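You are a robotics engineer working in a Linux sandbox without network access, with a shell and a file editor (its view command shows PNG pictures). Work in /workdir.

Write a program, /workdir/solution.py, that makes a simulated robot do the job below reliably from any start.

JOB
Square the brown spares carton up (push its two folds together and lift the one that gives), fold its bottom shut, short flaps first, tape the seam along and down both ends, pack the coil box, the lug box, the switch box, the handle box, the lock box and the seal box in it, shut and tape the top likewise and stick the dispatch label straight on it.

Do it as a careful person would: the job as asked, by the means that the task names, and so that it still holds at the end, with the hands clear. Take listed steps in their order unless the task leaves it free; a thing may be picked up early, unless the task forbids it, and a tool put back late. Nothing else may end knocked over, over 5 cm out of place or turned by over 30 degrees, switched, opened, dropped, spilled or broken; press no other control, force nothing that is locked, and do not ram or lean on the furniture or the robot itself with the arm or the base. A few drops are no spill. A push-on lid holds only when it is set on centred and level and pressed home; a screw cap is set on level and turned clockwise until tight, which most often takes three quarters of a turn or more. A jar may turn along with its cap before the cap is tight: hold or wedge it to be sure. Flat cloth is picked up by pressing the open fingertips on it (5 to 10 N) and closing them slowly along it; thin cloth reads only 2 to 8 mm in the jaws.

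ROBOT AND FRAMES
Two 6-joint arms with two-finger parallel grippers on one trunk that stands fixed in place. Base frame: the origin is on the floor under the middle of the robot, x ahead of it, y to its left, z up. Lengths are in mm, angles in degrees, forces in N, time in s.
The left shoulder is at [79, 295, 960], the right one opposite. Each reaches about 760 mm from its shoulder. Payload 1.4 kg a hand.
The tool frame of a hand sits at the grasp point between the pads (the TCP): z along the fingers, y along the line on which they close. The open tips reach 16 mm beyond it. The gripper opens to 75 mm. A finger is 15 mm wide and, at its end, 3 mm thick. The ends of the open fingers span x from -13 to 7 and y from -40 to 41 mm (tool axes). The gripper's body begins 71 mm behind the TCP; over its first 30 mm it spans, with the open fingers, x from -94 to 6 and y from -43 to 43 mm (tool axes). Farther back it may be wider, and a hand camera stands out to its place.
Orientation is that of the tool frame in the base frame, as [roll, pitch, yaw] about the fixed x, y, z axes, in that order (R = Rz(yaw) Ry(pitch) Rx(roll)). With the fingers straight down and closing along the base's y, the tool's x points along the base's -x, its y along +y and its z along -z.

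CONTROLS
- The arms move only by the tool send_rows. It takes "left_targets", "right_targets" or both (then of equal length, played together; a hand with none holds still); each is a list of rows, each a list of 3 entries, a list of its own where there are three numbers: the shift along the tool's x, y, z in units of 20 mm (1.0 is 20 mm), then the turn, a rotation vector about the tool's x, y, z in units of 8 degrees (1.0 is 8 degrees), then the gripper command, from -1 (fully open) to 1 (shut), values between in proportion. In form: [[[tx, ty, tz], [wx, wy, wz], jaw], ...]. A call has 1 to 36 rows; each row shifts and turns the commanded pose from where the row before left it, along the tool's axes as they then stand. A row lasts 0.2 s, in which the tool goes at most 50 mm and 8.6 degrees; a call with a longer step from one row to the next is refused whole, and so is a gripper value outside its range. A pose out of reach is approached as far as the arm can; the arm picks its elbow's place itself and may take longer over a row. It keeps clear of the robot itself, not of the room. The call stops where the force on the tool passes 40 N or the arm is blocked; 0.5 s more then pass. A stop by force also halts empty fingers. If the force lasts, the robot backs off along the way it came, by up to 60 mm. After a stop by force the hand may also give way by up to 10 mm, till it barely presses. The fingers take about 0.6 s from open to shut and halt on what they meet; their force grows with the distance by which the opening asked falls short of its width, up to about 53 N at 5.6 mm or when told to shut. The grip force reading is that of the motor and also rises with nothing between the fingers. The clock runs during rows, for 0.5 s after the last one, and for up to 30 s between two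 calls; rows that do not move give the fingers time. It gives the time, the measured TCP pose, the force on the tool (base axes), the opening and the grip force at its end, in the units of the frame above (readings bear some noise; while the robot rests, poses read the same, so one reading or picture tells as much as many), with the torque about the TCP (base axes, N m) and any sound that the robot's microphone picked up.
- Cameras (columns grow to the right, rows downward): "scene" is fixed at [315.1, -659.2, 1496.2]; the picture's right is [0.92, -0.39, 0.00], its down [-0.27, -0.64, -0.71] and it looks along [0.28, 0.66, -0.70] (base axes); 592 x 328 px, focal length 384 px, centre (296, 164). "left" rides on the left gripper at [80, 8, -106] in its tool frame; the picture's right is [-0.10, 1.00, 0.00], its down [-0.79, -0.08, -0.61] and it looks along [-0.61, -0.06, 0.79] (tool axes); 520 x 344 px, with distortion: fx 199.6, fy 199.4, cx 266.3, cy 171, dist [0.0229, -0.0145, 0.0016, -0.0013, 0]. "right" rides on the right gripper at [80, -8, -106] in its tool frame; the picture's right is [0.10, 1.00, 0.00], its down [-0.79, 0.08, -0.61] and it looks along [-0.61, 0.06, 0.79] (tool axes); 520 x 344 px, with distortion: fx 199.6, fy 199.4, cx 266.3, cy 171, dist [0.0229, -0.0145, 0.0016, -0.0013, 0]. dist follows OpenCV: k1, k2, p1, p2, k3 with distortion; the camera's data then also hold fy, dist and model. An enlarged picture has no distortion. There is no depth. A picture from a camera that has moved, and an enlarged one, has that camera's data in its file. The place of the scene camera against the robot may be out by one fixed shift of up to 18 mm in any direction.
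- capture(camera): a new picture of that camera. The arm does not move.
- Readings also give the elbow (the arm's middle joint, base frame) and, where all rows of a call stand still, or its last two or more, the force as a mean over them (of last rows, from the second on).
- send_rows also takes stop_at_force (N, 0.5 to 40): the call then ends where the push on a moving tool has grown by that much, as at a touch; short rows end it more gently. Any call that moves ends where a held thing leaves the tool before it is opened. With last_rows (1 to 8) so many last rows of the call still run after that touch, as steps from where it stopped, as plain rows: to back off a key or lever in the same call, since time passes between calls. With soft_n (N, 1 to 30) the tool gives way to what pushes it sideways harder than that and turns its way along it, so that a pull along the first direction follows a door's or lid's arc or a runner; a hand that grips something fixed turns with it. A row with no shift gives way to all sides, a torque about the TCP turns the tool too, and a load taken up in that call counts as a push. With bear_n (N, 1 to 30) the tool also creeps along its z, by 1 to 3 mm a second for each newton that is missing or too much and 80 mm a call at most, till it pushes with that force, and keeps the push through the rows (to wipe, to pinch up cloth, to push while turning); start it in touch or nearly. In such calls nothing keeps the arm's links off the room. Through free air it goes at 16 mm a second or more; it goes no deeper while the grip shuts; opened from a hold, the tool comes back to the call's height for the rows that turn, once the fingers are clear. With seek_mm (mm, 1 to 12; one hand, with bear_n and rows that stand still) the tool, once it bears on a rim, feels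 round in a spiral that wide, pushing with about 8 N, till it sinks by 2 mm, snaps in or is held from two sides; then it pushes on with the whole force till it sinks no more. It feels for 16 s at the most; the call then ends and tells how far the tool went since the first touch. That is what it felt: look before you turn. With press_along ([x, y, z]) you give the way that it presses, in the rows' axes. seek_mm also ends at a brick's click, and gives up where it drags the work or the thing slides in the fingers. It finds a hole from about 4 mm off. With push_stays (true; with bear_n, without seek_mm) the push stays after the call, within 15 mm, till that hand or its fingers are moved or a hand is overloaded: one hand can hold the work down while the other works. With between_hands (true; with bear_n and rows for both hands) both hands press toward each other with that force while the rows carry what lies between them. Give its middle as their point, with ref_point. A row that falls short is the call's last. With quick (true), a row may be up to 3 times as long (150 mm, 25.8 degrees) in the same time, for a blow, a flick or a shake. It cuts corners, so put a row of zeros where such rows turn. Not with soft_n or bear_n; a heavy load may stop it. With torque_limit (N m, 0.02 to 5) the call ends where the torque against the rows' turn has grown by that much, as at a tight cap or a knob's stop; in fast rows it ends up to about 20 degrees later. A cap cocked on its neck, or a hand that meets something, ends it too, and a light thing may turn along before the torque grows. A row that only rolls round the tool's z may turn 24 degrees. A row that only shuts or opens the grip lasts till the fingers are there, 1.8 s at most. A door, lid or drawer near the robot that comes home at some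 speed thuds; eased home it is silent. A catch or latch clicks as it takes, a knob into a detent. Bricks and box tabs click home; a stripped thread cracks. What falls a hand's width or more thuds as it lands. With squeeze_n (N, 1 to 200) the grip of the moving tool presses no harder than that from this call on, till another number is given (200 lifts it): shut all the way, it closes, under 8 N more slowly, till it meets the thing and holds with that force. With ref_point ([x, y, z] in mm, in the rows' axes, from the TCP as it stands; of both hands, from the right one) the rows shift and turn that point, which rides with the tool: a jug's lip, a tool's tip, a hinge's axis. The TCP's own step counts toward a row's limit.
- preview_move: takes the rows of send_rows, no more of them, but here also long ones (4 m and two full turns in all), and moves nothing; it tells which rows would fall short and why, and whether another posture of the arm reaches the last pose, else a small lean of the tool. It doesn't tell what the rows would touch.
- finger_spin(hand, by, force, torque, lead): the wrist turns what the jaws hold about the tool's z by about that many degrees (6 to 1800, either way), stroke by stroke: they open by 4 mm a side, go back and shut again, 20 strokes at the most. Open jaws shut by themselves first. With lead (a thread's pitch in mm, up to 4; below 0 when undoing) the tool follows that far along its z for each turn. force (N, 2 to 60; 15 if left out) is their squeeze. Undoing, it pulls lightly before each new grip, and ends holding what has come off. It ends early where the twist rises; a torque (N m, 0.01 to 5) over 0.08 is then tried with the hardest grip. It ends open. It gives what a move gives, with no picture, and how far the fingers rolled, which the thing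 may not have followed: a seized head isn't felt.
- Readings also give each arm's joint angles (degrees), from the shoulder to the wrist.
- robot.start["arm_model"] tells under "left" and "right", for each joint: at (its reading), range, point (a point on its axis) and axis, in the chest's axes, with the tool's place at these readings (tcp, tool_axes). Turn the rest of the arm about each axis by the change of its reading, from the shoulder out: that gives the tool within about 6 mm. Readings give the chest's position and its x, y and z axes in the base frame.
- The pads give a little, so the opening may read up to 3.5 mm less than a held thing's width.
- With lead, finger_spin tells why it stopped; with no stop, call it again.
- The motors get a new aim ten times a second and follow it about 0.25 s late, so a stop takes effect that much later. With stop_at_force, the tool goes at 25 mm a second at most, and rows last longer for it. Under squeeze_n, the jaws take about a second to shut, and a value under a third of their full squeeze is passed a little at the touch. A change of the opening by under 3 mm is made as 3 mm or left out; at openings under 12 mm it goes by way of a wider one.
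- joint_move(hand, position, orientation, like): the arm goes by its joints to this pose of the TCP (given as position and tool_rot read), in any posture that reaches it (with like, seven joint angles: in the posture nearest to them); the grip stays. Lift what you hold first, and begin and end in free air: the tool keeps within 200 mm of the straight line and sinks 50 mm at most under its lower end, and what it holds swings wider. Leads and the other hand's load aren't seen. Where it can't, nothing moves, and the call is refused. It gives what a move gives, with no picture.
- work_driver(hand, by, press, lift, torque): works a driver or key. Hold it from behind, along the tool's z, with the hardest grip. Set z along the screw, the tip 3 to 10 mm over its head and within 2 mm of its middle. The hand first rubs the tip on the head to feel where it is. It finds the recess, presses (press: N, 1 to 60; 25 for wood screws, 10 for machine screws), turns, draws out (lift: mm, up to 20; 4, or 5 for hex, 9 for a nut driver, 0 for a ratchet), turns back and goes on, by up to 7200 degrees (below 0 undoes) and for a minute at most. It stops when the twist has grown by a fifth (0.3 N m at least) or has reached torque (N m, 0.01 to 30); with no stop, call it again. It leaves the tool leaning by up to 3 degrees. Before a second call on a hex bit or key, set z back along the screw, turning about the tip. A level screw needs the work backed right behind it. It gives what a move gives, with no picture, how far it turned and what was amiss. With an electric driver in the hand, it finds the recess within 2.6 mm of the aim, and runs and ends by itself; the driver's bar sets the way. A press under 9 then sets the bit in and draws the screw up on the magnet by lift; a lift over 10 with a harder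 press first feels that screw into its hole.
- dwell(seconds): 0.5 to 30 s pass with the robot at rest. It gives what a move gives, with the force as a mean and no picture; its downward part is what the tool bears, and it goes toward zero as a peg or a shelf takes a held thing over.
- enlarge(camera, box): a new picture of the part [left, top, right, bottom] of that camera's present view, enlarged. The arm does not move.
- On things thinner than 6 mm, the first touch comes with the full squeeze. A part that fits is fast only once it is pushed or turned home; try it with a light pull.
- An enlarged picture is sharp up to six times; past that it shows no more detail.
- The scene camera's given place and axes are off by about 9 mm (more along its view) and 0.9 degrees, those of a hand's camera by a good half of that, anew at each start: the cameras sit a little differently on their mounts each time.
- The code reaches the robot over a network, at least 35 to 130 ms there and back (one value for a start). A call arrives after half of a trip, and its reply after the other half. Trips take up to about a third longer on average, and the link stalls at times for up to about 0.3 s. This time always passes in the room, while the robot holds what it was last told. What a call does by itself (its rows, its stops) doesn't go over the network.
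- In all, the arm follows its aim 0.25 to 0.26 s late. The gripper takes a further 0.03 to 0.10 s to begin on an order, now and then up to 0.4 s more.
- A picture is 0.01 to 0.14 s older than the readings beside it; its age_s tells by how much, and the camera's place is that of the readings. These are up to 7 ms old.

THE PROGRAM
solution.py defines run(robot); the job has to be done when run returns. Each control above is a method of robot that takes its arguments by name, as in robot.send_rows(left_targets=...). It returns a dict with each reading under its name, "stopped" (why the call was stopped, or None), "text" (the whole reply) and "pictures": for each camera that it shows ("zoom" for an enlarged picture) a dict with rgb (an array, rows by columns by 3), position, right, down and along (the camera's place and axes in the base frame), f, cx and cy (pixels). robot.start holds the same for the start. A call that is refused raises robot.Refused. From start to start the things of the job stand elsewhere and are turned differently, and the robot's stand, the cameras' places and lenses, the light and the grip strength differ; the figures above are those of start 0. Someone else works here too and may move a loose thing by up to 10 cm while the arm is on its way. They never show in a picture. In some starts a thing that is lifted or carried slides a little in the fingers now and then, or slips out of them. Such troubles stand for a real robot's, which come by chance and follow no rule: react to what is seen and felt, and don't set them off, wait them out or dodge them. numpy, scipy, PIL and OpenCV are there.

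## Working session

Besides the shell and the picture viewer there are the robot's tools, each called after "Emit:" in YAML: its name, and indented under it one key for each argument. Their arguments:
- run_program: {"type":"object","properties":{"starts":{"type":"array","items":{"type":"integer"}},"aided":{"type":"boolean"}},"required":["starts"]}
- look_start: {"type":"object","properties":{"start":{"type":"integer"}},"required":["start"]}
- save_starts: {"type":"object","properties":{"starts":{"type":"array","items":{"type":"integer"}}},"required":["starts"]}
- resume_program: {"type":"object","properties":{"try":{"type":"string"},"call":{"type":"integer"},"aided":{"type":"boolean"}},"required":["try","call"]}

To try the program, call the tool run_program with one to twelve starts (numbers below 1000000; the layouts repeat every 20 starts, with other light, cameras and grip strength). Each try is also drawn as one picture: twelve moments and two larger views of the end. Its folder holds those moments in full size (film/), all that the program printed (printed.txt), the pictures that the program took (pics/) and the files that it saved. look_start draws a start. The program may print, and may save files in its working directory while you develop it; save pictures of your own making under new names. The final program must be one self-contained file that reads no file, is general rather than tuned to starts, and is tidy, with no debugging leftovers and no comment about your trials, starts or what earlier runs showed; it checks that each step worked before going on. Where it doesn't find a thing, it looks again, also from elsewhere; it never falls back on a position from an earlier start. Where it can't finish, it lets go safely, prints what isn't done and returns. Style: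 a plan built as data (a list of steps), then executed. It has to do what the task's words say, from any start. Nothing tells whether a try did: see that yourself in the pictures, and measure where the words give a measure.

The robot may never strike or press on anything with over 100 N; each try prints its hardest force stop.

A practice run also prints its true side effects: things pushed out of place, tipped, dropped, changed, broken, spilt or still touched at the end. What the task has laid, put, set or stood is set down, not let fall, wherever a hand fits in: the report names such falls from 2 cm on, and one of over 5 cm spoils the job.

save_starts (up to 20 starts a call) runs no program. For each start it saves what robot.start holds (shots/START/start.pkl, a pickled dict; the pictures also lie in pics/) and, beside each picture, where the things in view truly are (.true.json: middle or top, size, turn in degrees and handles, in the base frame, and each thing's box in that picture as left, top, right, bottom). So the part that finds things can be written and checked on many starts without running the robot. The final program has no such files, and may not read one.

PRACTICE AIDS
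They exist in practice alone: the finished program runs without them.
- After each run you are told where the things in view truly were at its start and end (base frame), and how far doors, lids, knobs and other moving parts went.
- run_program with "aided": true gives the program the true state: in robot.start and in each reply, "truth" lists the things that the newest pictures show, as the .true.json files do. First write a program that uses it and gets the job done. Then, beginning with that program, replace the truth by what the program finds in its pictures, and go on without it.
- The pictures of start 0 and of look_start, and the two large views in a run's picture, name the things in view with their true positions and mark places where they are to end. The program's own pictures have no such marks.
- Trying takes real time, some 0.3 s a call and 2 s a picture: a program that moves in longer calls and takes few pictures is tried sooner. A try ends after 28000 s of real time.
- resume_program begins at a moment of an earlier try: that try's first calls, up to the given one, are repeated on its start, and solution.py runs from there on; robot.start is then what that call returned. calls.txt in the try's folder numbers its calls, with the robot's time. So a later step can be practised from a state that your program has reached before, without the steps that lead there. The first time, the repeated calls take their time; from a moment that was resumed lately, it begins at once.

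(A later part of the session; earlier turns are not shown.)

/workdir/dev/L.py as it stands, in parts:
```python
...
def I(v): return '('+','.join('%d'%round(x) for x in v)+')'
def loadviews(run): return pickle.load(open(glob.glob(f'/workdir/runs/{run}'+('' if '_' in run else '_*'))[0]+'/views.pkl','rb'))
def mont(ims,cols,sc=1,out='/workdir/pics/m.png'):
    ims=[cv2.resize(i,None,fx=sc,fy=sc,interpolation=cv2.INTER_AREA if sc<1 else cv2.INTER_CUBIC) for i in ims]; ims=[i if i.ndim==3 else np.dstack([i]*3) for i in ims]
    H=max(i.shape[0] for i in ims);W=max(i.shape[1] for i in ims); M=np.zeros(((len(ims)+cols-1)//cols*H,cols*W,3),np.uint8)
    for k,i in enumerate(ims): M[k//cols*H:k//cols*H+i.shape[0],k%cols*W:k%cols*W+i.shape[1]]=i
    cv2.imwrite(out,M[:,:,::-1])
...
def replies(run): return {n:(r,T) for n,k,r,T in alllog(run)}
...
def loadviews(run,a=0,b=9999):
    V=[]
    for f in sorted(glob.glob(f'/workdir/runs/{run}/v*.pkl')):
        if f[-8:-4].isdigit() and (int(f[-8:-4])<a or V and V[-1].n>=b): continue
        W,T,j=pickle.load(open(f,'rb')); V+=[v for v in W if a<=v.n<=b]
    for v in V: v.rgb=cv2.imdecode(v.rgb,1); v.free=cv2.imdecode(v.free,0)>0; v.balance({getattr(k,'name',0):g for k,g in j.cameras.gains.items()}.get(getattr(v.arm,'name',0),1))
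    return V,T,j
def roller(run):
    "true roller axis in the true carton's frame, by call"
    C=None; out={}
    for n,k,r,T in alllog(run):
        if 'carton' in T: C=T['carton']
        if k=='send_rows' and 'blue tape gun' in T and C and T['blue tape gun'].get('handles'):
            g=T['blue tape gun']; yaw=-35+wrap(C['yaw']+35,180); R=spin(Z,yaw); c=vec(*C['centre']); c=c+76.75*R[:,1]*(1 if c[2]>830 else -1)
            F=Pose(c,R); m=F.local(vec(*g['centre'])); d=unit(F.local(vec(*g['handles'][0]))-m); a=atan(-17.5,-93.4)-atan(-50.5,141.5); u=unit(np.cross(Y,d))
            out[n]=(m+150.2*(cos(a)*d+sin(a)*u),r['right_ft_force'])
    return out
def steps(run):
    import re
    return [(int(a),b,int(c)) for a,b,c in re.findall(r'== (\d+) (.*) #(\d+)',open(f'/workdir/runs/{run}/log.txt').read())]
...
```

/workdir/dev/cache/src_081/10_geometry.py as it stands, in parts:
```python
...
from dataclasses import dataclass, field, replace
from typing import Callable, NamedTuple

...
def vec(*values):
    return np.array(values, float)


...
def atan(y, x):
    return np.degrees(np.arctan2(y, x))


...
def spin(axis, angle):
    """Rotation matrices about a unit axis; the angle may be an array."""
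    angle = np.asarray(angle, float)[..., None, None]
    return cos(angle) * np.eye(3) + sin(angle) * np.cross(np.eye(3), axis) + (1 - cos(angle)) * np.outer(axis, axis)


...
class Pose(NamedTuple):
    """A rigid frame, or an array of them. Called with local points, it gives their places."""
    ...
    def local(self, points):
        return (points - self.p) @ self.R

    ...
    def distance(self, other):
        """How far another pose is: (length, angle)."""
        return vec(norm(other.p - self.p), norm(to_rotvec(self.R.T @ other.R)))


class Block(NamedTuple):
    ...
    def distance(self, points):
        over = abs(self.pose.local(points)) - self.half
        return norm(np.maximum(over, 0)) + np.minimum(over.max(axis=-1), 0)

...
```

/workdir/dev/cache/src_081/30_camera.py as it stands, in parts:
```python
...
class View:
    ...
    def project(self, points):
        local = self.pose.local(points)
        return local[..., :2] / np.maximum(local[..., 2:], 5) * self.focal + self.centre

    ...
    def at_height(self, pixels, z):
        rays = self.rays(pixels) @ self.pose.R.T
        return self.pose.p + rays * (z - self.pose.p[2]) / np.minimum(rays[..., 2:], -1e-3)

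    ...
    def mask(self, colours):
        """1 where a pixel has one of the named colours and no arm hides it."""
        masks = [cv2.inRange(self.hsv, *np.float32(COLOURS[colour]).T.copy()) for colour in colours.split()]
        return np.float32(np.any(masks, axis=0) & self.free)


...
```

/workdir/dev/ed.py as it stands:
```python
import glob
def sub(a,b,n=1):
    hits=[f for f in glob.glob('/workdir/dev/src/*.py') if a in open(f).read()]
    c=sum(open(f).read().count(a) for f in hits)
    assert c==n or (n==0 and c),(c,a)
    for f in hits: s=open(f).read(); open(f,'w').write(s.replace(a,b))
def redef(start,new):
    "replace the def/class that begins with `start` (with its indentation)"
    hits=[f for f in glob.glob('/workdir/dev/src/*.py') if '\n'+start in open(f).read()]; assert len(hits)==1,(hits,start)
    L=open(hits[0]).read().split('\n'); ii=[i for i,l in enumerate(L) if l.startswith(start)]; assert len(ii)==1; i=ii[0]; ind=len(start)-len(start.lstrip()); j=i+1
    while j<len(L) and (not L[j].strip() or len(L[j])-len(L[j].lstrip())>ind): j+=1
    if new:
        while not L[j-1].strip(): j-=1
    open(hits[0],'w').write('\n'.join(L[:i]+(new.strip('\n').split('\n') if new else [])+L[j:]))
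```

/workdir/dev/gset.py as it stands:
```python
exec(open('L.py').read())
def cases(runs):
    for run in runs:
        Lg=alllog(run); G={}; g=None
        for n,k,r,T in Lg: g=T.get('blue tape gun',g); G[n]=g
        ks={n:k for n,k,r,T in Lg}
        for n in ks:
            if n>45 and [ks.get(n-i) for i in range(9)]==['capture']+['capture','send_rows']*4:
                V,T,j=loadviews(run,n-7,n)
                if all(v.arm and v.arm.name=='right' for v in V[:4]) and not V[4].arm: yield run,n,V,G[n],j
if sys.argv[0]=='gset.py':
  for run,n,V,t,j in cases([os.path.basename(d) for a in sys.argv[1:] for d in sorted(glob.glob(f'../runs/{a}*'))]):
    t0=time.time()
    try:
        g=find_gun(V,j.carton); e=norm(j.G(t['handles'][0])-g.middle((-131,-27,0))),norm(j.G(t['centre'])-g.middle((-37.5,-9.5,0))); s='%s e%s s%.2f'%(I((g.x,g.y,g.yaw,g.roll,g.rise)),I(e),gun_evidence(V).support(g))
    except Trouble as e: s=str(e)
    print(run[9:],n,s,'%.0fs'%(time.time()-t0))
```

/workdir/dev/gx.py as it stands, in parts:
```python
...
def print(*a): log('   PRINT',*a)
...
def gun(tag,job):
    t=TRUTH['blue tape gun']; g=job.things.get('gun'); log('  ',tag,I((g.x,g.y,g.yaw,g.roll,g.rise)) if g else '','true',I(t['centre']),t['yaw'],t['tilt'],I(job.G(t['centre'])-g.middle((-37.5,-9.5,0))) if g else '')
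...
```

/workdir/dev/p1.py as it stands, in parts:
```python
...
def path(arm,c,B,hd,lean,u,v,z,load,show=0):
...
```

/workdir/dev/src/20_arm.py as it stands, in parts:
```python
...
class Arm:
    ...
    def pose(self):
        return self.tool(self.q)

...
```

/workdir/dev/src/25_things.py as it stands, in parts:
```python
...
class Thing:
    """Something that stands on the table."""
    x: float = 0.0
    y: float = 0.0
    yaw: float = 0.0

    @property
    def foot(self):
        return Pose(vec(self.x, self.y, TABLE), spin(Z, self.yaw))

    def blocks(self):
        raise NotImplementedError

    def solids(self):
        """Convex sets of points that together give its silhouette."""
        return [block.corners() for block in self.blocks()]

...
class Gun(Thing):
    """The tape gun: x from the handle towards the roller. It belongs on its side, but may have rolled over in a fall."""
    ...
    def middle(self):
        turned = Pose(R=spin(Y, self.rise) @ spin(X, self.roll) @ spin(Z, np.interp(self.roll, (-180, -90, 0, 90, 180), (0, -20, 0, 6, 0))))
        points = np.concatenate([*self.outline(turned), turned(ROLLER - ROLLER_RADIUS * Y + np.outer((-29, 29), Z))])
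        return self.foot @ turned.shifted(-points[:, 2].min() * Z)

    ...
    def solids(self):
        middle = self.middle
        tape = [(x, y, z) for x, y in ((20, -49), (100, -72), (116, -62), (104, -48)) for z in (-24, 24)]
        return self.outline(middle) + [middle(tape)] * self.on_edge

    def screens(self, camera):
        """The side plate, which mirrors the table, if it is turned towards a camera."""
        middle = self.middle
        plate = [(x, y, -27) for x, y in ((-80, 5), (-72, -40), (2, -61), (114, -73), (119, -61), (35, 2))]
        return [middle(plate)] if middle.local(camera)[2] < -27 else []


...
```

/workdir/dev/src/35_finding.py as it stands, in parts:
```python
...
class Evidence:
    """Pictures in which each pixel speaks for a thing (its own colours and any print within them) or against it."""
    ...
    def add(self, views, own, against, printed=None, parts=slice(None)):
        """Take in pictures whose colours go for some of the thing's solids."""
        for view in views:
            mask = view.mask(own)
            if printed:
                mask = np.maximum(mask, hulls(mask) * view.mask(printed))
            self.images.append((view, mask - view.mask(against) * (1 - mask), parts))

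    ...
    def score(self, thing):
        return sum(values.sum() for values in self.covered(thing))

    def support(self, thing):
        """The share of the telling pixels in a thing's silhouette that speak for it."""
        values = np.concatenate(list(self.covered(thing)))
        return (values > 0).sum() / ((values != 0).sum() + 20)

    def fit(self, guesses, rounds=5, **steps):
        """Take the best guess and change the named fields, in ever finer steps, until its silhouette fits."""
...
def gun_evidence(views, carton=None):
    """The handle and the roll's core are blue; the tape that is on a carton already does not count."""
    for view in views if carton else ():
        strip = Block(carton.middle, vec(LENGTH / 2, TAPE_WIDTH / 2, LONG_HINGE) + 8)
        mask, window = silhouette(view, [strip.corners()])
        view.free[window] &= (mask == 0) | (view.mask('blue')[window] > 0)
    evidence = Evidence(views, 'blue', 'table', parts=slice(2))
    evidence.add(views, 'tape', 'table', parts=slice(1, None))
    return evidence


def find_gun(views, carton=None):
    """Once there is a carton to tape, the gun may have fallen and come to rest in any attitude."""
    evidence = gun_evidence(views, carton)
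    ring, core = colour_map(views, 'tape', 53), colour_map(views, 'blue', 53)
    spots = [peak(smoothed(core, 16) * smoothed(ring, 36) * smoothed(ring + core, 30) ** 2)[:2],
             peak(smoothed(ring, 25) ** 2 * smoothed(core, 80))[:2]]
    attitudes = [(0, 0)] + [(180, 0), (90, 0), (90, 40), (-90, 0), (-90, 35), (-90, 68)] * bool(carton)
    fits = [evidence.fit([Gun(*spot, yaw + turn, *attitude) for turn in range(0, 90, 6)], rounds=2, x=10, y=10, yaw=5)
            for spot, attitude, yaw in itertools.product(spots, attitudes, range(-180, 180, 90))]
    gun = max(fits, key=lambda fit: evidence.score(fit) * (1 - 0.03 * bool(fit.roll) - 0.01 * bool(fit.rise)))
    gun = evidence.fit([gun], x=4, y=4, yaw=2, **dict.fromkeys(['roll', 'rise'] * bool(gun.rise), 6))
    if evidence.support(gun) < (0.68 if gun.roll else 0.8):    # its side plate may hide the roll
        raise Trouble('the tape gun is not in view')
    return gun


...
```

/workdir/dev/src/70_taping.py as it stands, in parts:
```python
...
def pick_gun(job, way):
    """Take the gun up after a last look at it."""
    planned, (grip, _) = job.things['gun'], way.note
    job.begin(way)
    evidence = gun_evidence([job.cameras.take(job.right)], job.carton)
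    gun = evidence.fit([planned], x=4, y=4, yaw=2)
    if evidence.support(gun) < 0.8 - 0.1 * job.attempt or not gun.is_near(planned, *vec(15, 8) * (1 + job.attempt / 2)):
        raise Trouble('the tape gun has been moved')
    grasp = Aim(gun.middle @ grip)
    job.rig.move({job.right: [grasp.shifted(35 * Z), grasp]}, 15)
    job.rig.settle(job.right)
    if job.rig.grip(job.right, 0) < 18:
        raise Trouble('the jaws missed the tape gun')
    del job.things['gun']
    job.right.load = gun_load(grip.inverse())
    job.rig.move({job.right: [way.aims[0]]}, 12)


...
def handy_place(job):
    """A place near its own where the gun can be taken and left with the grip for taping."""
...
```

```bash
cd /workdir/dev; sed -n 1,32p src/10_geometry.py; cat > y_.py <<'E'
from ed import *
sub('''    @property
    def middle(self):
        turned = Pose(''','''    @cached_property
    def middle(self):
        turned = Pose(''')
sub("from typing import","from functools import cached_property\nfrom typing import")
sub("Evidence(views, 'blue', 'table', parts","Evidence(views, 'blue', 'table pale', parts")
sub("evidence.add(views, 'tape', 'table', parts","evidence.add(views, 'tape', 'table pale', parts")
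sub("(0.68 if gun.roll else 0.8):    # its side plate may hide the roll","0.7:")
E
python y_.py; (OMP_NUM_THREADS=1 python gset.py 081 083 086 > o2 2>&1); awk '{printf "%s %s %s %s | ", $3,$4,$5,$6} NR%3==0{print ""}' o2
```

```text
"""Erect a flat carton, pack six boxes in it, tape it shut and label it.

Lengths are in mm, angles in degrees, forces in N and torques in N m, in the base frame unless told otherwise.
The job is the list PLAN at the end of this file; run() works through it and checks every step.
"""
import itertools
from contextlib import suppress
from copy import copy
from dataclasses import dataclass, field, replace
from typing import Callable, NamedTuple

import cv2
import numpy as np
from scipy.spatial.transform import Rotation

X, Y, Z = np.eye(3)
ZERO = np.zeros(3)
TABLE = 740.0


class Trouble(Exception):
    """Something did not go as planned."""


# ---------------------------------------------------------------------------------------------------- geometry

def vec(*values):
    return np.array(values, float)


def norm(v):
    return np.linalg.norm(v, axis=-1)
(493,-488,134,-90,0) e(3,1) s0.96 4s | (493,-487,-225,-90,0) e(2,1) s0.96 4s | (508,-508,72,-90,0) e(2,2) s0.94 4s | 
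(507,-509,72,-90,0) e(2,1) s0.94 4s | (469,-550,-66,0,0) e(2,2) s0.91 4s | (469,-550,-66,0,0) e(2,2) s0.91 4s | 
(510,-520,32,0,0) e(1,1) s0.91 3s | (341,-591,61,-90,0) e(2,0) s0.97 3s | (470,-550,-67,0,0) e(3,2) s0.91 4s | 
(509,-518,33,0,0) e(1,1) s0.91 3s | (565,-592,52,0,0) e(5,4) s0.88 4s | (560,-567,29,0,0) e(4,3) s0.89 4s | 
(436,-545,87,-90,0) e(3,1) s0.94 3s | (528,-562,-100,0,0) e(1,3) s0.88 3s | (335,-587,66,-90,0) e(4,2) s0.95 3s | 
(510,-566,-97,0,0) e(1,3) s0.88 3s | (511,-575,-122,0,0) e(1,3) s0.88 4s | (548,-558,31,0,0) e(3,3) s0.90 4s | 
(458,-543,79,-90,0) e(2,3) s0.97 3s | (446,-540,79,-90,0) e(2,2) s0.97 3s | (564,-562,-88,-90,0) e(3,3) s0.88 4s | 
(565,-561,-88,-90,0) e(3,3) s0.88 4s | (565,-562,-88,-90,0) e(3,3) s0.89 4s | (448,-560,75,-90,0) e(2,2) s0.97 3s | 
(489,-579,-96,0,0) e(2,5) s0.91 3s | (678,-585,-60,180,0) e(10,4) s0.80 4s | (682,-585,-67,180,0) e(10,5) s0.82 4s | 
(685,-588,-70,180,0) e(10,5) s0.82 4s | (686,-588,-71,180,0) e(10,7) s0.82 4s | (678,-584,-61,180,0) e(9,4) s0.79 4s | 
the tape gun is | (512,-546,26,90,0) e(7,6) s0.93 4s | (510,-548,26,90,0) e(7,6) s0.93 4s | 
(511,-548,26,90,0) e(7,6) s0.93 4s | (511,-546,26,90,0) e(5,5) s0.94 4s | 
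```

```bash
cd /workdir/dev; cat > y_.py <<'E'
from ed import *
sub('''        turned = Pose(R=spin(Y, self.rise) @ spin(X, self.roll) @ spin(Z, np.interp(self.roll, (-180, -90, 0, 90, 180), (0, -20, 0, 6, 0))))
''','''        dip = np.interp(self.roll, (-180, -90, 0, 90, 180), (4, 20, 0, 6, 4))    # till the handle's end rests on the table
        turned = Pose(R=spin(Y, self.rise - dip) @ spin(X, self.roll))
''')
E
python y_.py; cat > x_.py <<'E'
exec(open('L.py').read())
V,T,j=loadviews('086_start56',1105,1112); t=replies('086_start56')[1110][1]['blue tape gun']
e=gun_evidence(V,j.carton); ims=[]
for g in (Gun(548,-587,10),Gun(548,-588,32,180)):
    g=e.fit([g],x=4,y=4,yaw=2); print(g,e.score(g),e.support(g),I(g.middle.local(j.G(t['handles'][0]))),I(g.middle.local(j.G(t['centre']))))
for v in [V[k] for k in(0,1,3)]:
    im=v.rgb.copy(); im[~v.free]//=2
    for s in g.solids(): cv2.polylines(im,[cv2.convexHull(np.int32(v.project(s)))],True,(255,0,0),1)
    for s in g.screens(v.pose.p): cv2.polylines(im,[cv2.convexHull(np.int32(v.project(s)))],True,(0,255,0),1)
    ims.append(im)
mont(ims,3,.9)
E
python x_.py | sed 's/np.float64//g'
```

```text
Gun(x=(546.25), y=(-589.0), yaw=(7.75), roll=0.0, rise=0.0) -4465.0 0.3301779628928436 (-131,-29,-8) (-38,-6,-2)
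Gun(x=(552.25), y=(-597.0), yaw=(31.125), roll=180, rise=0.0) 2839.0 0.7818436312737452 (-133,-36,-3) (-38,-20,-2)
```

View /workdir/pics/m.png

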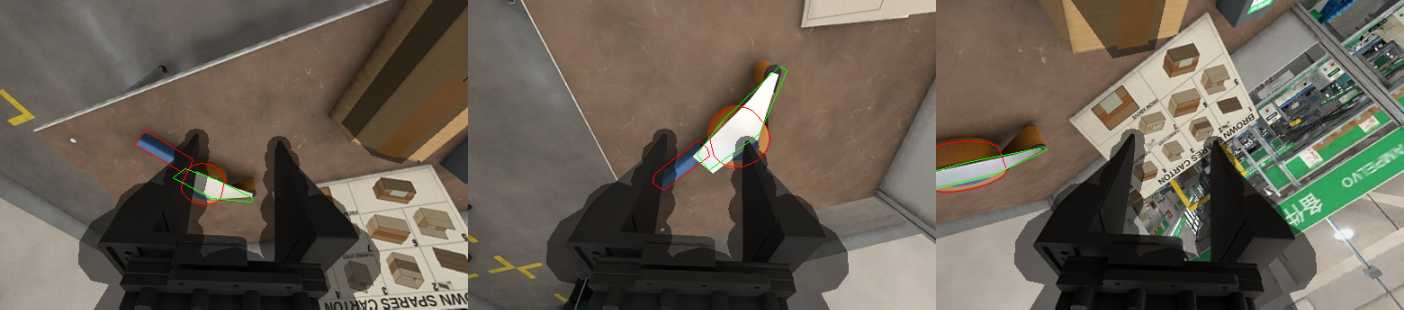

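```bash
cd /workdir/dev; cat > x_.py <<'E'
exec(open('L.py').read())
for run,a in (('086_start56',1107),('083_start56',1081)):
    V,T,j=loadviews(run,a,a); v=V[0]; t=replies(run)[a][1]['blue tape gun']
    c,h=j.G(t['centre']),j.G(t['handles'][0]); g=Gun(0,0,atan(*(c-h)[1::-1])+atan(17.5,93.5),180); d=c-g.middle((-37.5,-9.5,0)); g=replace(g,x=d[0],y=d[1])
    m=np.uint8(v.mask('pale')); n,lab=cv2.connectedComponents(m); x,y=np.int32(v.project(g.middle((0,-30,-27)))); C=cv2.findContours(np.uint8(lab==lab[y,x]),0,1)[0][0]
    print(g.yaw,t['yaw'],[I(g.middle.local(v.at_height(vec(*p[0]),g.middle((0,0,-27))[2]))[:2]) for p in cv2.approxPolyDP(cv2.convexHull(C),1.5,True)])
E
python x_.py
```

```text
32.94597543353357 34.0 ['(111,-49)', '(27,29)', '(-74,20)', '(-77,10)', '(-73,-39)', '(105,-57)']
-61.642860940311124 -60.0 ['(-74,11)', '(-75,-41)', '(117,-72)', '(122,-65)', '(36,13)']
```

```bash
cd /workdir/dev; sed -i 's/g.middle((0,0,-27))/g.middle((0,0,-35))/' x_.py; python x_.py; cat > y_.py <<'E'
from ed import *
sub("[(x, y, -27) for x, y in ((-80, 5), (-72, -40), (2, -61), (114, -73), (119, -61), (35, 2))]","[(x, y, -34) for x, y in ((-82, 18), (-82, -46), (106, -68), (112, -54), (28, 24))]")
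sub("middle.local(camera)[2] < -27","middle.local(camera)[2] < -34")
E
python y_.py; (OMP_NUM_THREADS=1 python gset.py 081_start5 083 086 > o2 2>&1); awk '{printf "%s %s %s %s | ", $3,$4,$5,$6} NR%3==0{print ""}' o2
```

```text
32.94597543353357 34.0 ['(109,-52)', '(28,23)', '(-70,14)', '(-73,4)', '(-69,-43)', '(104,-61)']
-61.642860940311124 -60.0 ['(-78,14)', '(-79,-37)', '(107,-66)', '(112,-60)', '(28,16)']
(565,-592,52,0,0) e(5,4) s0.88 3s | (560,-567,29,0,0) e(4,3) s0.89 3s | (436,-545,87,-90,0) e(3,1) s0.94 3s | 
(528,-562,-100,0,0) e(1,3) s0.88 3s | (334,-587,66,-90,0) e(5,2) s0.93 3s | (510,-566,-97,0,0) e(1,3) s0.88 3s | 
(511,-575,-122,0,0) e(1,3) s0.88 3s | (548,-558,31,0,0) e(3,3) s0.90 3s | (458,-543,79,-90,0) e(2,3) s0.97 3s | 
(446,-540,79,-90,0) e(2,2) s0.97 3s | (567,-562,-87,-90,0) e(4,5) s0.85 4s | (567,-561,-87,-90,0) e(3,4) s0.85 4s | 
(568,-561,-87,-90,0) e(3,6) s0.85 4s | (683,-586,-62,180,0) e(4,4) s0.91 4s | (688,-585,-68,180,0) e(4,3) s0.92 4s | 
(694,-588,-71,180,0) e(5,5) s0.92 4s | (695,-588,-71,180,0) e(4,3) s0.91 4s | (684,-585,-62,180,0) e(5,4) s0.90 4s | 
(547,-590,28,180,0) e(7,3) s0.83 4s | (512,-546,25,90,0) e(5,5) s0.95 4s | (510,-546,26,90,0) e(4,4) s0.95 4s | 
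(511,-546,26,90,0) e(6,5) s0.95 4s | (510,-546,26,90,0) e(4,4) s0.95 4s | 
```

```bash
cd /workdir/dev; cat > y_.py <<'E'
from ed import *
sub("evidence.support(gun) < 0.8 - 0.1 * job.attempt","evidence.support(gun) < 0.75 - 0.1 * job.attempt")
E
python y_.py; cat > x_.py <<'E'
exec(open('L.py').read())
for d in sorted(glob.glob('../runs/081*')):
    run=os.path.basename(d); V,T,j=loadviews(run,0,38); g=find_gun(V); out=[]
    for k,name,n in steps(run):
        if k in(10,29):
            W,_,jj=loadviews(run,n,n+14); W=[v for v in W if v.arm][2:3]
            if W: e=gun_evidence(W,jj.carton); out.append(round(e.support(e.fit([g,handy_place(j)],x=4,y=4,yaw=2)),2))
    print(run,I(g.foot.distance(j.gun_place.foot)),round(gun_evidence(V).support(g),2),*out)
E
python x_.py | grep -v way; python b.py go 081_start56:1077
```

```text
081_start32 (0,0) 0.94 0.88 0.93
081_start34 (0,1) 0.89 0.92 0.96
081_start47 (0,0) 0.95 0.9 0.97
081_start49 (1,2) 0.92
081_start50 (0,0) 0.93 0.91
081_start53 (0,0) 0.91 0.96 0.96
081_start56 (2,1) 0.93 0.9 0.97
081_start57 (1,0) 0.93 0.91 0.97
081_start58 (0,0) 0.95 0.9 0.97
081_start62 (0,0) 0.95 0.87 0.97
smoke ok send_rows
```

Emit:
resume_program:
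  try: "081_start56"
  call: 1077
  aided: true

```text
start 56: the program ran to its end; ended at 2340 s after 313 calls; force stops 0; side effects: none; picture: runs/087_start56/film.png
truly, at the start (base frame, mm): brown spares carton middle [464.0, -155.0, 742.0], turned -75.0 degrees; coil box middle [353.0, 147.0, 759.0], turned -43.0 degrees; brown spares carton inside top [421.0, -166.0, 818.0], turned -75.0 degrees; lug box middle [633.0, -68.0, 757.0], turned -168.0 degrees; switch box middle [626.0, 253.0, 755.0], turned -7.0 degrees; handle box middle [536.0, 66.0, 754.0], turned 10.0 degrees; lock box middle [410.0, 17.0, 753.0], turned 170.0 degrees; seal box middle [458.0, 133.0, 752.0], turned -40.0 degrees; dispatch label middle [657.0, 107.0, 815.0], turned -112.0 degrees; brown spares carton left bottom flap middle [373.0, -143.0, 748.0], turned to 0.0 degrees (shut 90.0, open 0.0); brown spares carton front bottom flap middle [378.0, -178.0, 742.0], turned to 0.0 degrees (shut 90.0, open 0.0); brown spares carton left wall middle [455.0, -121.0, 748.0], turned to 2.0 degrees (shut 90.0, open 0.0); brown spares carton back bottom flap middle [417.0, -323.0, 751.0], turned to 0.0 degrees (shut 90.0, open 0.0); brown spares carton left top flap middle [537.0, -99.0, 748.0], turned to 0.0 degrees (shut 90.0, open 0.0); brown spares carton back wall middle [503.0, -300.0, 751.0], turned to 178.0 degrees (shut 90.0, open 0.0); brown spares carton front top flap middle [550.0, -132.0, 742.0], turned to 0.0 degrees (shut 90.0, open 0.0)
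truly, at the end (base frame, mm): brown spares carton middle [472.0, -66.0, 792.0], turned -36.0 degrees; dispatch label middle [460.0, -104.0, 845.0], turned -125.0 degrees; brown spares carton back top flap middle [404.0, -160.0, 843.0], turned to 90.2 degrees (shut 90.0, open 0.0); brown spares carton back wall middle [382.0, -191.0, 792.0], turned to 90.0 degrees (shut 90.0, open 0.0); brown spares carton left top flap middle [367.0, -86.0, 839.0], turned to 89.9 degrees (shut 90.0, open 0.0); brown spares carton right top flap middle [487.0, -171.0, 839.0], turned to 90.3 degrees (shut 90.0, open 0.0); brown spares carton front top flap middle [449.0, -97.0, 843.0], turned to 90.2 degrees (shut 90.0, open 0.0); brown spares carton left wall middle [336.0, -64.0, 792.0], turned to 90.0 degrees (shut 90.0, open 0.0); brown spares carton right wall middle [518.0, -194.0, 792.0], turned to 90.0 degrees (shut 90.0, open 0.0)
truly, parts that move: brown spares carton left bottom flap turns from 90 (shut) to 0 (open) degrees: 0 at the start, 0 to 89.7 on the way, 89.7 at the end; brown spares carton front bottom flap turns from 90 (shut) to 0 (open) degrees: 0 at the start, 0 to 0 on the way, 0 at the end; brown spares carton left wall turns from 90 (shut) to 0 (open) degrees: 2 at the start, 2 to 90.1 on the way, 90 at the end; brown spares carton back bottom flap turns from 90 (shut) to 0 (open) degrees: 0 at the start, 0 to 0 on the way, 0 at the end; brown spares carton left top flap turns from 90 (shut) to 0 (open) degrees: 0 at the start, 0 to 90.2 on the way, 89.9 at the end; brown spares carton back wall turns from 90 (shut) to 0 (open) degrees: 178 at the start, 89.9 to 178 on the way, 90 at the end; brown spares carton front top flap turns from 90 (shut) to 0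 (open) degrees: 0 at the start, 0 to 90.2 on the way, 90.2 at the end; brown spares carton back top flap turns from 90 (shut) to 0 (open) degrees: 90.3 at the start, 90.2 to 90.3 on the way, 90.2 at the end
```

```bash
cd /workdir/dev; N=20 W=230 ./sm 087; grep "  label" /workdir/runs/087*/log.txt
```

```text
# 087_start56
== 38 rub it down  #1343
FINISHED real 755 s
   label (12,39,0) 0.0 0.9640961503263986
   label (11,40,0) 1.0 0.9675571349794743
```

```bash
cd /workdir/dev; ls; wc -l src/*.py; cp -r src cache/src_087; cat b.py
```

```text
L.py
b.py
ba0.py
ba1.py
body.py
cache
dry.py
dry2.py
e1.py
e10.py
e11.py
e12.py
e13.py
e14.py
e15.py
e16.py
e2.py
e3.py
e4.py
e5.py
e6.py
e7.py
e8.py
e9.py
ed.py
f1.py
feas.py
fmap.py
g1.py
g2.py
g3.py
gdry.py
go.py
gset.py
gx.py
kin.py
lay.py
lg
lib0.py
mk.sh
mont.py
mv.py
o1
o2
ortho0.py
p1.py
p2.py
s1.py
sm
src
t1.py
t2.py
t3.py
t4.py
t_.py
tail.py
why.py
x_.py
y_.py
z_.py
   147 src/10_geometry.py
   350 src/20_arm.py
   211 src/25_things.py
   149 src/30_camera.py
   189 src/35_finding.py
   144 src/37_calibration.py
   245 src/40_job.py
   233 src/50_boxes.py
   353 src/60_carton.py
   300 src/70_taping.py
    81 src/75_packing.py
   142 src/80_label.py
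   123 src/90_plan.py
  2667 total
"b.py EXP [RUN:CALL[:STOP[:FROM]]]... : build a dev solution.py"
import sys,glob,base64,zlib
extra=''.join(a+'\n' for a in sys.argv if '=' in a); sys.argv=[a for a in sys.argv if '=' not in a]
src=''.join(open(f).read() for f in sorted(glob.glob('/workdir/dev/src/*.py')))
if sys.argv[1]=='final': out=src.rstrip()+'\n'
else:
    res={}
    import re
    for spec in sys.argv[2:]:   # RUN:CALL[:STOP[:FROM]]
        run,n,*more=spec.split(':'); d='/workdir/runs/'+run
        t=float(re.search(rf'CHECKPOINT {n} .*t (\S+)',open(d+'/log.txt').read())[1])
        res[t]=(int(n),base64.b64encode(zlib.compress(open(f'{d}/state{n}.pkl','rb').read())),*map(int,more))
    out="__name__='L';"+src+f'RESUME={res!r}\n'+open('/workdir/dev/tail.py').read()+open('/workdir/dev/why.py').read()+open(f'/workdir/dev/{sys.argv[1]}.py').read()+extra
compile(out,'s','exec'); open('/workdir/solution.py','w').write(out)
import subprocess
r=subprocess.run([sys.executable,'-c','''
import runpy,pickle,os
os.chdir('/tmp')
class R:
    start=pickle.load(open('/workdir/shots/0/start.pkl','rb')); Refused=KeyError
    def __getattr__(s,k):
        def f(**kw): print('smoke ok',k,flush=True); os._exit(0)
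        return f
runpy.run_path('/workdir/solution.py')['run'](R()); print(open('log.txt').read()[-600:])
'''],capture_output=True,text=True); print((r.stdout+r.stderr)[-700:].strip())
```

```bash
cd /workdir/dev; cat src/80_label.py
```

```text
# --------------------------------------------------------------------------------------------------- the label

LABEL_LANE = 33    # from the seam to the middle of the label
PINCHED = 16       # so much of the label's length is between the fingers


@dataclass(frozen=True)
class HeldLabel:
    """The label in a tool: how far it is off the fingers' middle, how far it stands out, its turn and its droop."""
    tool: Pose
    turn: float
    aside: float = 0.0
    free: float = LABEL_SIZE[1] - PINCHED
    droop: float = 18.0

    @property
    def root(self):
        """In the tool frame, where the label's middle line leaves the fingers."""
        return Pose(TIP + self.aside * X, spin(Y, self.turn))

    def solids(self):
        root = self.tool @ self.root
        slopes = self.droop * (1 - np.linspace(7 / 8, 1 / 8, 4)[:, None] ** 3)
        line = np.cumsum([ZERO, *self.free / 4 * (cos(slopes) * Z - np.sign(root.R[2, 1]) * sin(slopes) * Y)], axis=0)
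        edges = root(line[:, None] + LABEL_SIZE[0] / 2 * np.array([X, -X]))
        return [np.concatenate(pair) for pair in zip(edges, edges[1:])]


def label_evidence(views):
    return Evidence(views, 'pale green', 'table carton tape dark', printed='dark')


def peeling_ways(job, label):
    """Ways to pinch the end that the feeder holds out and peel the label off upward."""
    along = label.foot.R[:, 1]
    for turn, lean in itertools.product(range(-60, 61, 15), (72, 66, 60)):
        R = fingers(label.yaw + 90, lean, -90) @ spin(Y, -turn)
        pinch = Aim.at(label.middle((PINCHED - LABEL_SIZE[1] / 2) * Y), R)
        aims = [pinch.shifted(-45 * along), pinch, pinch.shifted(50 * Z + 8 * along), pinch.shifted(120 * Z - 30 * along)]
        yield Way(job.left, aims, 30, abs(turn) / 150 + (72 - lean) / 60, turn)


def take_label(job):
    job.rest()
    job.things['feeder'], job.things['label'] = find_feeder(job.look(job.things['feeder'], 110), job.edge)
    job.held_label, job.left.load = None, Load()
    way = needed(job.choose(peeling_ways(job, job.things['label']), ['feeder', 'label']), 'take the label')
    job.begin(way)
    job.follow([way], 1, 2)
    job.rig.grip(job.left, 0)
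    job.follow([way], 2, speed=6)
    job.held_label = HeldLabel(job.left.pose, way.note)
    corners = job.left.pose.local(np.concatenate(job.held_label.solids()))
    job.left.load = Load(tuple((*corner, 20) for corner in corners))


def laying_ways(job):
    """Ways to lower the label's far end onto its place and let the rest follow."""
    held, lid = job.held_label, job.carton.lid
    for lean in (66, 60, 54):
        R = fingers(job.carton.yaw, lean, -90) @ held.root.R.T
        roots = [lid((LABEL_SIZE[1] / 2 - held.free * cos(slope), LABEL_LANE, held.free * sin(slope)))
                 for slope in np.linspace(105 - lean, 7, 4)]
        aims = [Aim.at(root, R, part=held.root.p) for root in roots]
        yield Way(job.left, [aims[0].shifted(35 * Z), *aims, aims[-1].shifted(-40 * lid.R[:, 0])], cost=(66 - lean) / 60)


def has_label(job):
    """Bring the label over its place and see how it sits in the jaws."""
    if not job.held_label:
        return False
    job.begin(needed(job.choose(laying_ways(job), ['carton'], []), 'bring the label to the carton'))
    guess = replace(job.held_label, tool=job.left.pose)
    evidence = label_evidence(job.look_at_load(job.left, guess))
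    straight = evidence.fit([guess], aside=4, free=4, droop=4)
    turned = evidence.fit([straight], turn=4, aside=4, free=4, droop=4)
    job.held_label = turned if evidence.score(turned) > 1.15 * evidence.score(straight) else straight
    return evidence.support(job.held_label) > 0.8


def pressing_ways(job, point, force):
    """Ways for the right fingertip to press on a point of the lid."""
    for toe, lean in itertools.product((60, 90, 120), (25, 40, 55, 65)):
        press = Aim.against(job.carton.lid(point), fingers(job.carton.yaw + toe, lean), -Z, force)
        yield Way(job.right, [press.relaxed().shifted(45 * Z), press.relaxed(), press], cost=lean / 200)


def lay_label(job):
    """Lay the label on the lid and let go of it while the other hand holds its far end down."""
    if not job.held_label:
        return
    way = needed(job.choose(laying_ways(job), ['carton'], []), 'lay the label on the carton')
    job.rig.track({job.left: way.aims[:1] + way.aims[:-1]}, 8, job.held_label.root.p)
    job.left.load = Load()
    hold = needed(job.choose(pressing_ways(job, (42, LABEL_LANE, 0), 12), ['carton']), 'hold the label down')
    job.begin(hold)
    job.follow([hold], 1, speed=8)
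    job.rig.grip(job.left, 14)
    job.held_label = None
    job.rig.move({job.left: [way.aims[-1], way.aims[-1].shifted(60 * Z)]}, 6)
    job.rig.move({job.right: hold.aims[1::-1]}, 10)


def labelled(job):
    """Whether the label lies on the lid, along its edges."""
    carton = see_carton(job)
    x, y, z = carton.lid(LABEL_LANE * Y)
    place = Cuboid(x, y, carton.yaw - 90, tuple(LABEL_SIZE), z - TABLE)
    evidence = label_evidence(job.look(place, 30))
    label = evidence.fit([place], x=8, y=8, yaw=4)
    log('   label',I(carton.lid.local(label.middle.p)),label.yaw-place.yaw,evidence.support(label))
    return evidence.support(label) > 0.8 and label.is_near(place, 25, 8)


def rubbing_way(job, gap):
    """The way to draw the left fingertips over the label from its far end."""
    R = fingers(job.carton.yaw, 43)
    stroke = [Aim.against(job.carton.lid((along, LABEL_LANE, 0)), R, -Z, 8) for along in np.linspace(53, -60, 6)]
    first, last = stroke[0].relaxed(), stroke[-1].relaxed()
    return Way(job.left, [first.shifted(35 * Z), first, *stroke, last, last.shifted(35 * Z)], gap)


def rub_label(job):
    """Rub the label down from its middle outward while the other hand holds the carton."""
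    strokes = [rubbing_way(job, gap) for gap in (0, 28, 58)]
    holds = [way._replace(aims=way.aims + way.aims[-1:] * 7) for way in pressing_ways(job, (60, -58, 0), 15)]
    _, hold = needed(job.choose_pair([strokes[-1], *holds], ['carton']), 'rub the label down')
    job.begin(hold)
    job.follow([hold], 1, 3, speed=10)
    for way in strokes:
        job.begin(way)
        job.follow([way], 1, 2, speed=8)
        job.rig.track({job.left: way.aims[2:-2]}, 8, normal=Z)
        job.follow([way], -2, speed=10)
    job.rig.move({job.right: hold.aims[1::-1]}, 10)
    job.rubbed = True


def rubbed(job):
    return job.rubbed and labelled(job)
```

```bash
cd /workdir/dev; grep -n "log(" src/*.py; cat tail.py; cat go.py; grep -h -i "label" ../runs/08[1-7]_*/log.txt | head -80
```

```text
src/30_camera.py:15:    return norm(np.log(colours / colours[:, 1:2] / colour)) < tolerance
src/50_boxes.py:77:    log('   between',box_evidence([job.cameras.take(arm)], name).support(box))
src/60_carton.py:328:    log('   felt',job.carton.left,job.carton.right)
src/70_taping.py:281:            tint = np.log(red ** 2 / green / blue)
src/70_taping.py:284:            log('   tint',look,I(100*(tint[:, :2].min(axis=1) - tint[:, 2:].mean(axis=1)) * clear))
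src/80_label.py:111:    log('   label',I(carton.lid.local(label.middle.p)),label.yaw-place.yaw,evidence.support(label))
# ---- dev harness
import resource,sys,types,pickle,base64,zlib,time,traceback
np.set_printoptions(precision=1,suppress=True,linewidth=170)
def I(v): return '('+','.join('%d'%round(x) for x in v)+')'
_m=types.ModuleType('L'); _m.__dict__.update(globals()); sys.modules['L']=_m
Rig.__getstate__=lambda s:{k:v for k,v in s.__dict__.items() if k not in('robot','reply')}
TRUTH={}; FRESH={}; LOG=[]; LOGF=open('log.txt','w',buffering=1); VIEWS=[]
_print=print
def log(*a): _print(*a,file=LOGF)
class Spy:
    def __init__(s,r,n): s.r=r; s.start=r.start; s.Refused=r.Refused; s.n=n; s.t=0; s.see(r.start)
    def see(s,r):
        T={t['name'].replace('brown spares ','').replace('carton ',''):t for t in r.get('truth',[])}; TRUTH.update(T); FRESH.update(T); return T
    def __getattr__(s,k):
        def f(**kw):
            s.n+=1; r=getattr(s.r,k)(**kw)
            if k in('send_rows','dwell','joint_move'): FRESH.clear()
            T=s.see(r); s.t=r.get('t',s.t)
            ex={a:v for a,v in r.items() if not a.startswith(('left_','right_','chest')) and a not in('text','t','truth','pictures','arm_model') and 'joints allow' not in a and 'stopped in' not in a and 'so far' not in a and v is not None}
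            if ex and ex.get('heard')!='rip' and k in('send_rows','dwell'): log('  !!',s.n,s.t,str(ex)[:200])
            LOG.append((s.n,k,{a:v for a,v in r.items() if a not in('text','pictures','truth')},T)); return r
        return f
def st():
    T=FRESH
    return ' '.join('%s=%d'%(''.join(w[0] for w in k.split()[:2]),t['now']) for k,t in sorted(T.items()) if 'now' in t and k!='back wall' and abs(t['now'])>=1 and not(k=='right wall' and 'left wall' in T))+(' c%s %d %d'%(I(T['carton']['centre']),T['carton']['yaw'],T['carton']['tilt']) if 'carton' in T else '')
def show(rig,tag=''):
    log(tag,'#%d'%rig.robot.n,*['%s%s e%s F%s g%d'%(a.name[0],I(a.pose.p),I(a.pose.p-a.aim.pose.p),I(rig.reply[a.name+'_ft_force']),rig.opening(a)) for a in rig.arms],st())
_take=Cameras.take
def _spy_take(s,*a,**k):
    v=_take(s,*a,**k); v.n=s.rig.robot.n; VIEWS.append(v); return v
Cameras.take=_spy_take
def checkpoint(job,tag=''):
    job.rig.wait(.5); n=job.rig.robot.n; pickle.dump((job,TRUTH),open(f'state{n}.pkl','wb')); log('CHECKPOINT',n,tag,'MB',resource.getrusage(0).ru_maxrss>>10,'t',job.rig.robot.t); flush(job)
def dump(name,x): pickle.dump(x,open(name+'.pkl','wb'))
def run(robot):
    global RESUME,STOP,FROM
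    if RESUME:
        RESUME=RESUME[min(RESUME,key=lambda t:abs(t-robot.start['t']))]
        if len(RESUME)>2: STOP=RESUME[2]
        if len(RESUME)>3: FROM=RESUME[3]
    robot=Spy(robot,RESUME[0] if RESUME else 0)
    if RESUME:
        job,T=pickle.loads(zlib.decompress(base64.b64decode(RESUME[1]))); TRUTH.update({**T,**TRUTH}); job.rig.robot=robot; job.rig.note(robot.start)
    else: job=Job(robot)
    try: experiment(job)
    except Exception as e: log(traceback.format_exc()); _print('EXC',repr(e)[:200])
    flush(job)
def flush(job):
    for v in VIEWS: v.rgb=cv2.imencode('.jpg',v.rgb,[cv2.IMWRITE_JPEG_QUALITY,93,cv2.IMWRITE_JPEG_SAMPLING_FACTOR,cv2.IMWRITE_JPEG_SAMPLING_FACTOR_444])[1]; v.free=cv2.imencode('.png',np.uint8(v.free))[1]; v.hsv=None
    n=job.rig.robot.n
    if VIEWS: dump('v%04d'%n,(VIEWS,TRUTH,job))
    if LOG: dump('l%04d'%n,LOG)
    VIEWS.clear(); LOG.clear()
def report(job):
    c=job.carton; t=TRUTH['carton']
    if not hasattr(job,'G'):
        tc=vec(*t['centre'])+75*spin(Z,t['yaw'])@X; job.G=c.foot@Carton(tc[0],tc[1],t['yaw']).foot.inverse()
        log('   edge',job.edge,job.left_end,job.right_end,'gauge',I(c.foot.p-tc),*[a.offset for a in job.arms])
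    log('   seen',I((c.x,c.y,c.yaw)),'corner %d'%c.corner,'lying'*c.lying,I((c.front,c.right,c.back,c.left)),'| true',st())
    bad=[(n,I(job.G(TRUTH[n+' box']['centre'])-job.things[n].middle.p)) for n in BOXES if n in job.things and n+' box' in TRUTH and norm(job.G(TRUTH[n+' box']['centre'])-job.things[n].middle.p)>11]
    if bad: log('   boxes off',bad)
    if 'gun' in job.things and 'blue tape gun' in FRESH:
        t=FRESH['blue tape gun']; g=job.things['gun']; e=job.G(t['centre'])-g.middle((-37.5,-9.5,0))
        if norm(e)>7 or abs(g.yaw-t['yaw'])>3: log('   gun off',I(e),g.yaw,t['yaw'])
def _traced(f):
    def g(s,*a,**k):
        try: return f(s,*a,**k)
        finally:
            if VERBOSE: show(s,'    '+f.__name__)
    return g
VERBOSE=0
Rig.move=_traced(Rig.move)
_wait=Rig.wait
def _w(s,t):
    _wait(s,t)
    if t>3: show(s,'    wait')
Rig.wait=_w
_report=report
def report(job):
    _report(job)
    if job.packed and 'inside' in TRUTH:
        t=TRUTH['inside']; F=Pose(vec(*t['top']),spin(Z,job.carton.yaw+wrap(t['yaw']-job.carton.yaw,180)))
        log('   carton err',I((job.carton.foot.p-job.G(F.p))[:2]),'in:',*['%s%s%d%s/%s'%(n[:2],I(F.local(vec(*b['centre']))-BOXES[n][1][2]/2*Z),wrap(b['yaw']-t['yaw']-90,180),' T%d'%b['tilt'] if b['tilt']>3 else '',I(job.packed[n].foot.p[:2])) for n in BOXES if n in job.packed for b in [TRUTH[n+' box']]])

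_reset=Rig.reset
def _rs(s,arm):
    p=arm.reading.p; F=s.reply[arm.name+'_ft_force']; t=s.robot.t; n=len(LOG); _reset(s,arm)
    log('   reset',arm.name,'refused'*(n==len(LOG)),'dt %.1f'%(s.robot.t-t),'moved',I(arm.reading.p-p),'F',I(F),I(s.reply[arm.name+'_ft_force']),s.reply['stopped'] or '')
Rig.reset=_rs
_checkpoint=checkpoint
def checkpoint(job,tag=''):
    _checkpoint(job,tag)
    if max(norm(a.pose.p-a.aim.pose.p) for a in job.arms)>13: show(job.rig,'   hands off')
Rig.losses=0
STOP=99
FROM=None
TRIES=9
def print(*a): log('   PRINT',*a)
def _logged(f,tag):
    def g(job,*a):
        t=time.process_time()
        if tag=='act': flush(job); log('==',job.step,PLAN[job.step].name,'AGAIN %d'%job.attempt if job.attempt else '','#%d'%job.rig.robot.n)
        try: r=f(job,*a)
        except Exception as e: log('   EXC',tag,repr(e)[:150],'#%d'%job.rig.robot.n,[f.name for f in traceback.extract_tb(e.__traceback__) if len(f.name)>1]); raise
        if tag=='done' and 'carton' in job.things: report(job)
        if tag=='done' and not r: log('   NOT OK')
        return r
    return g
def experiment(job):
    job.step=getattr(job,'step',0) if FROM is None else FROM; t0=time.time()
    while job.step<min(STOP,len(PLAN)):
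        s=PLAN[job.step]
        if not perform(job,s._replace(act=_logged(s.act,'act'),done=_logged(s.done,'done'),tries=min(TRIES,s.tries))): _print('FAILED',job.step,s.name); log('FAILED'); return
        job.step+=1; checkpoint(job)
    log('FINISHED real %d s'%(time.time()-t0))
== 36 take the label  #970
   label (-1,36,0) -0.25 0.9902887959670171
   label (0,37,0) 0.5 0.9898176976247821
== 36 take the label  #1122
   label (1,33,0) 3.5 0.9580314267041741
   label (2,34,0) 3.25 0.9823405907561333
== 36 take the label  #1143
   label (-2,32,0) -1.25 0.9718513172140022
   label (-3,32,0) -0.75 0.964804170334697
   NO WAY r  cost0.00 margin(32,33,33,25,19,13,13,13,20,18) q4 label=67 table=100 own(48,23,23,23,23,23,23,23,23,54) sep=-3
   NO WAY r  cost0.00 margin(32,34,34,25,19,13,13,13,20,18) q4 label=68 table=100 own(48,23,23,23,23,23,23,23,23,54) sep=-5
   NO WAY r  cost0.00 margin(32,34,34,25,19,13,13,13,20,18) q4 label=68 table=100 own(48,23,23,23,23,23,23,23,23,54) sep=-6
== 36 take the label  #1222
   label (-2,35,0) 0.5 0.9807778354482487
   label (-2,35,0) 1.5 0.9818657961292174
== 36 take the label  #993
   label (3,32,0) 6.75 0.9661660527061491
   label (2,32,0) 6.0 0.9773713313483624
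== 36 take the label  #1074
   label (2,34,0) 4.0 0.9722911278830422
   label (0,34,0) 3.75 0.9801529595518932
== 36 take the label  #1045
   label (-6,32,0) 1.25 0.973946754866345
   label (-4,32,0) 0.5 0.9786585365853658
== 36 take the label  #1306
   label (12,39,0) 0.0 0.9640961503263986
   label (11,40,0) 1.0 0.9675571349794743
```

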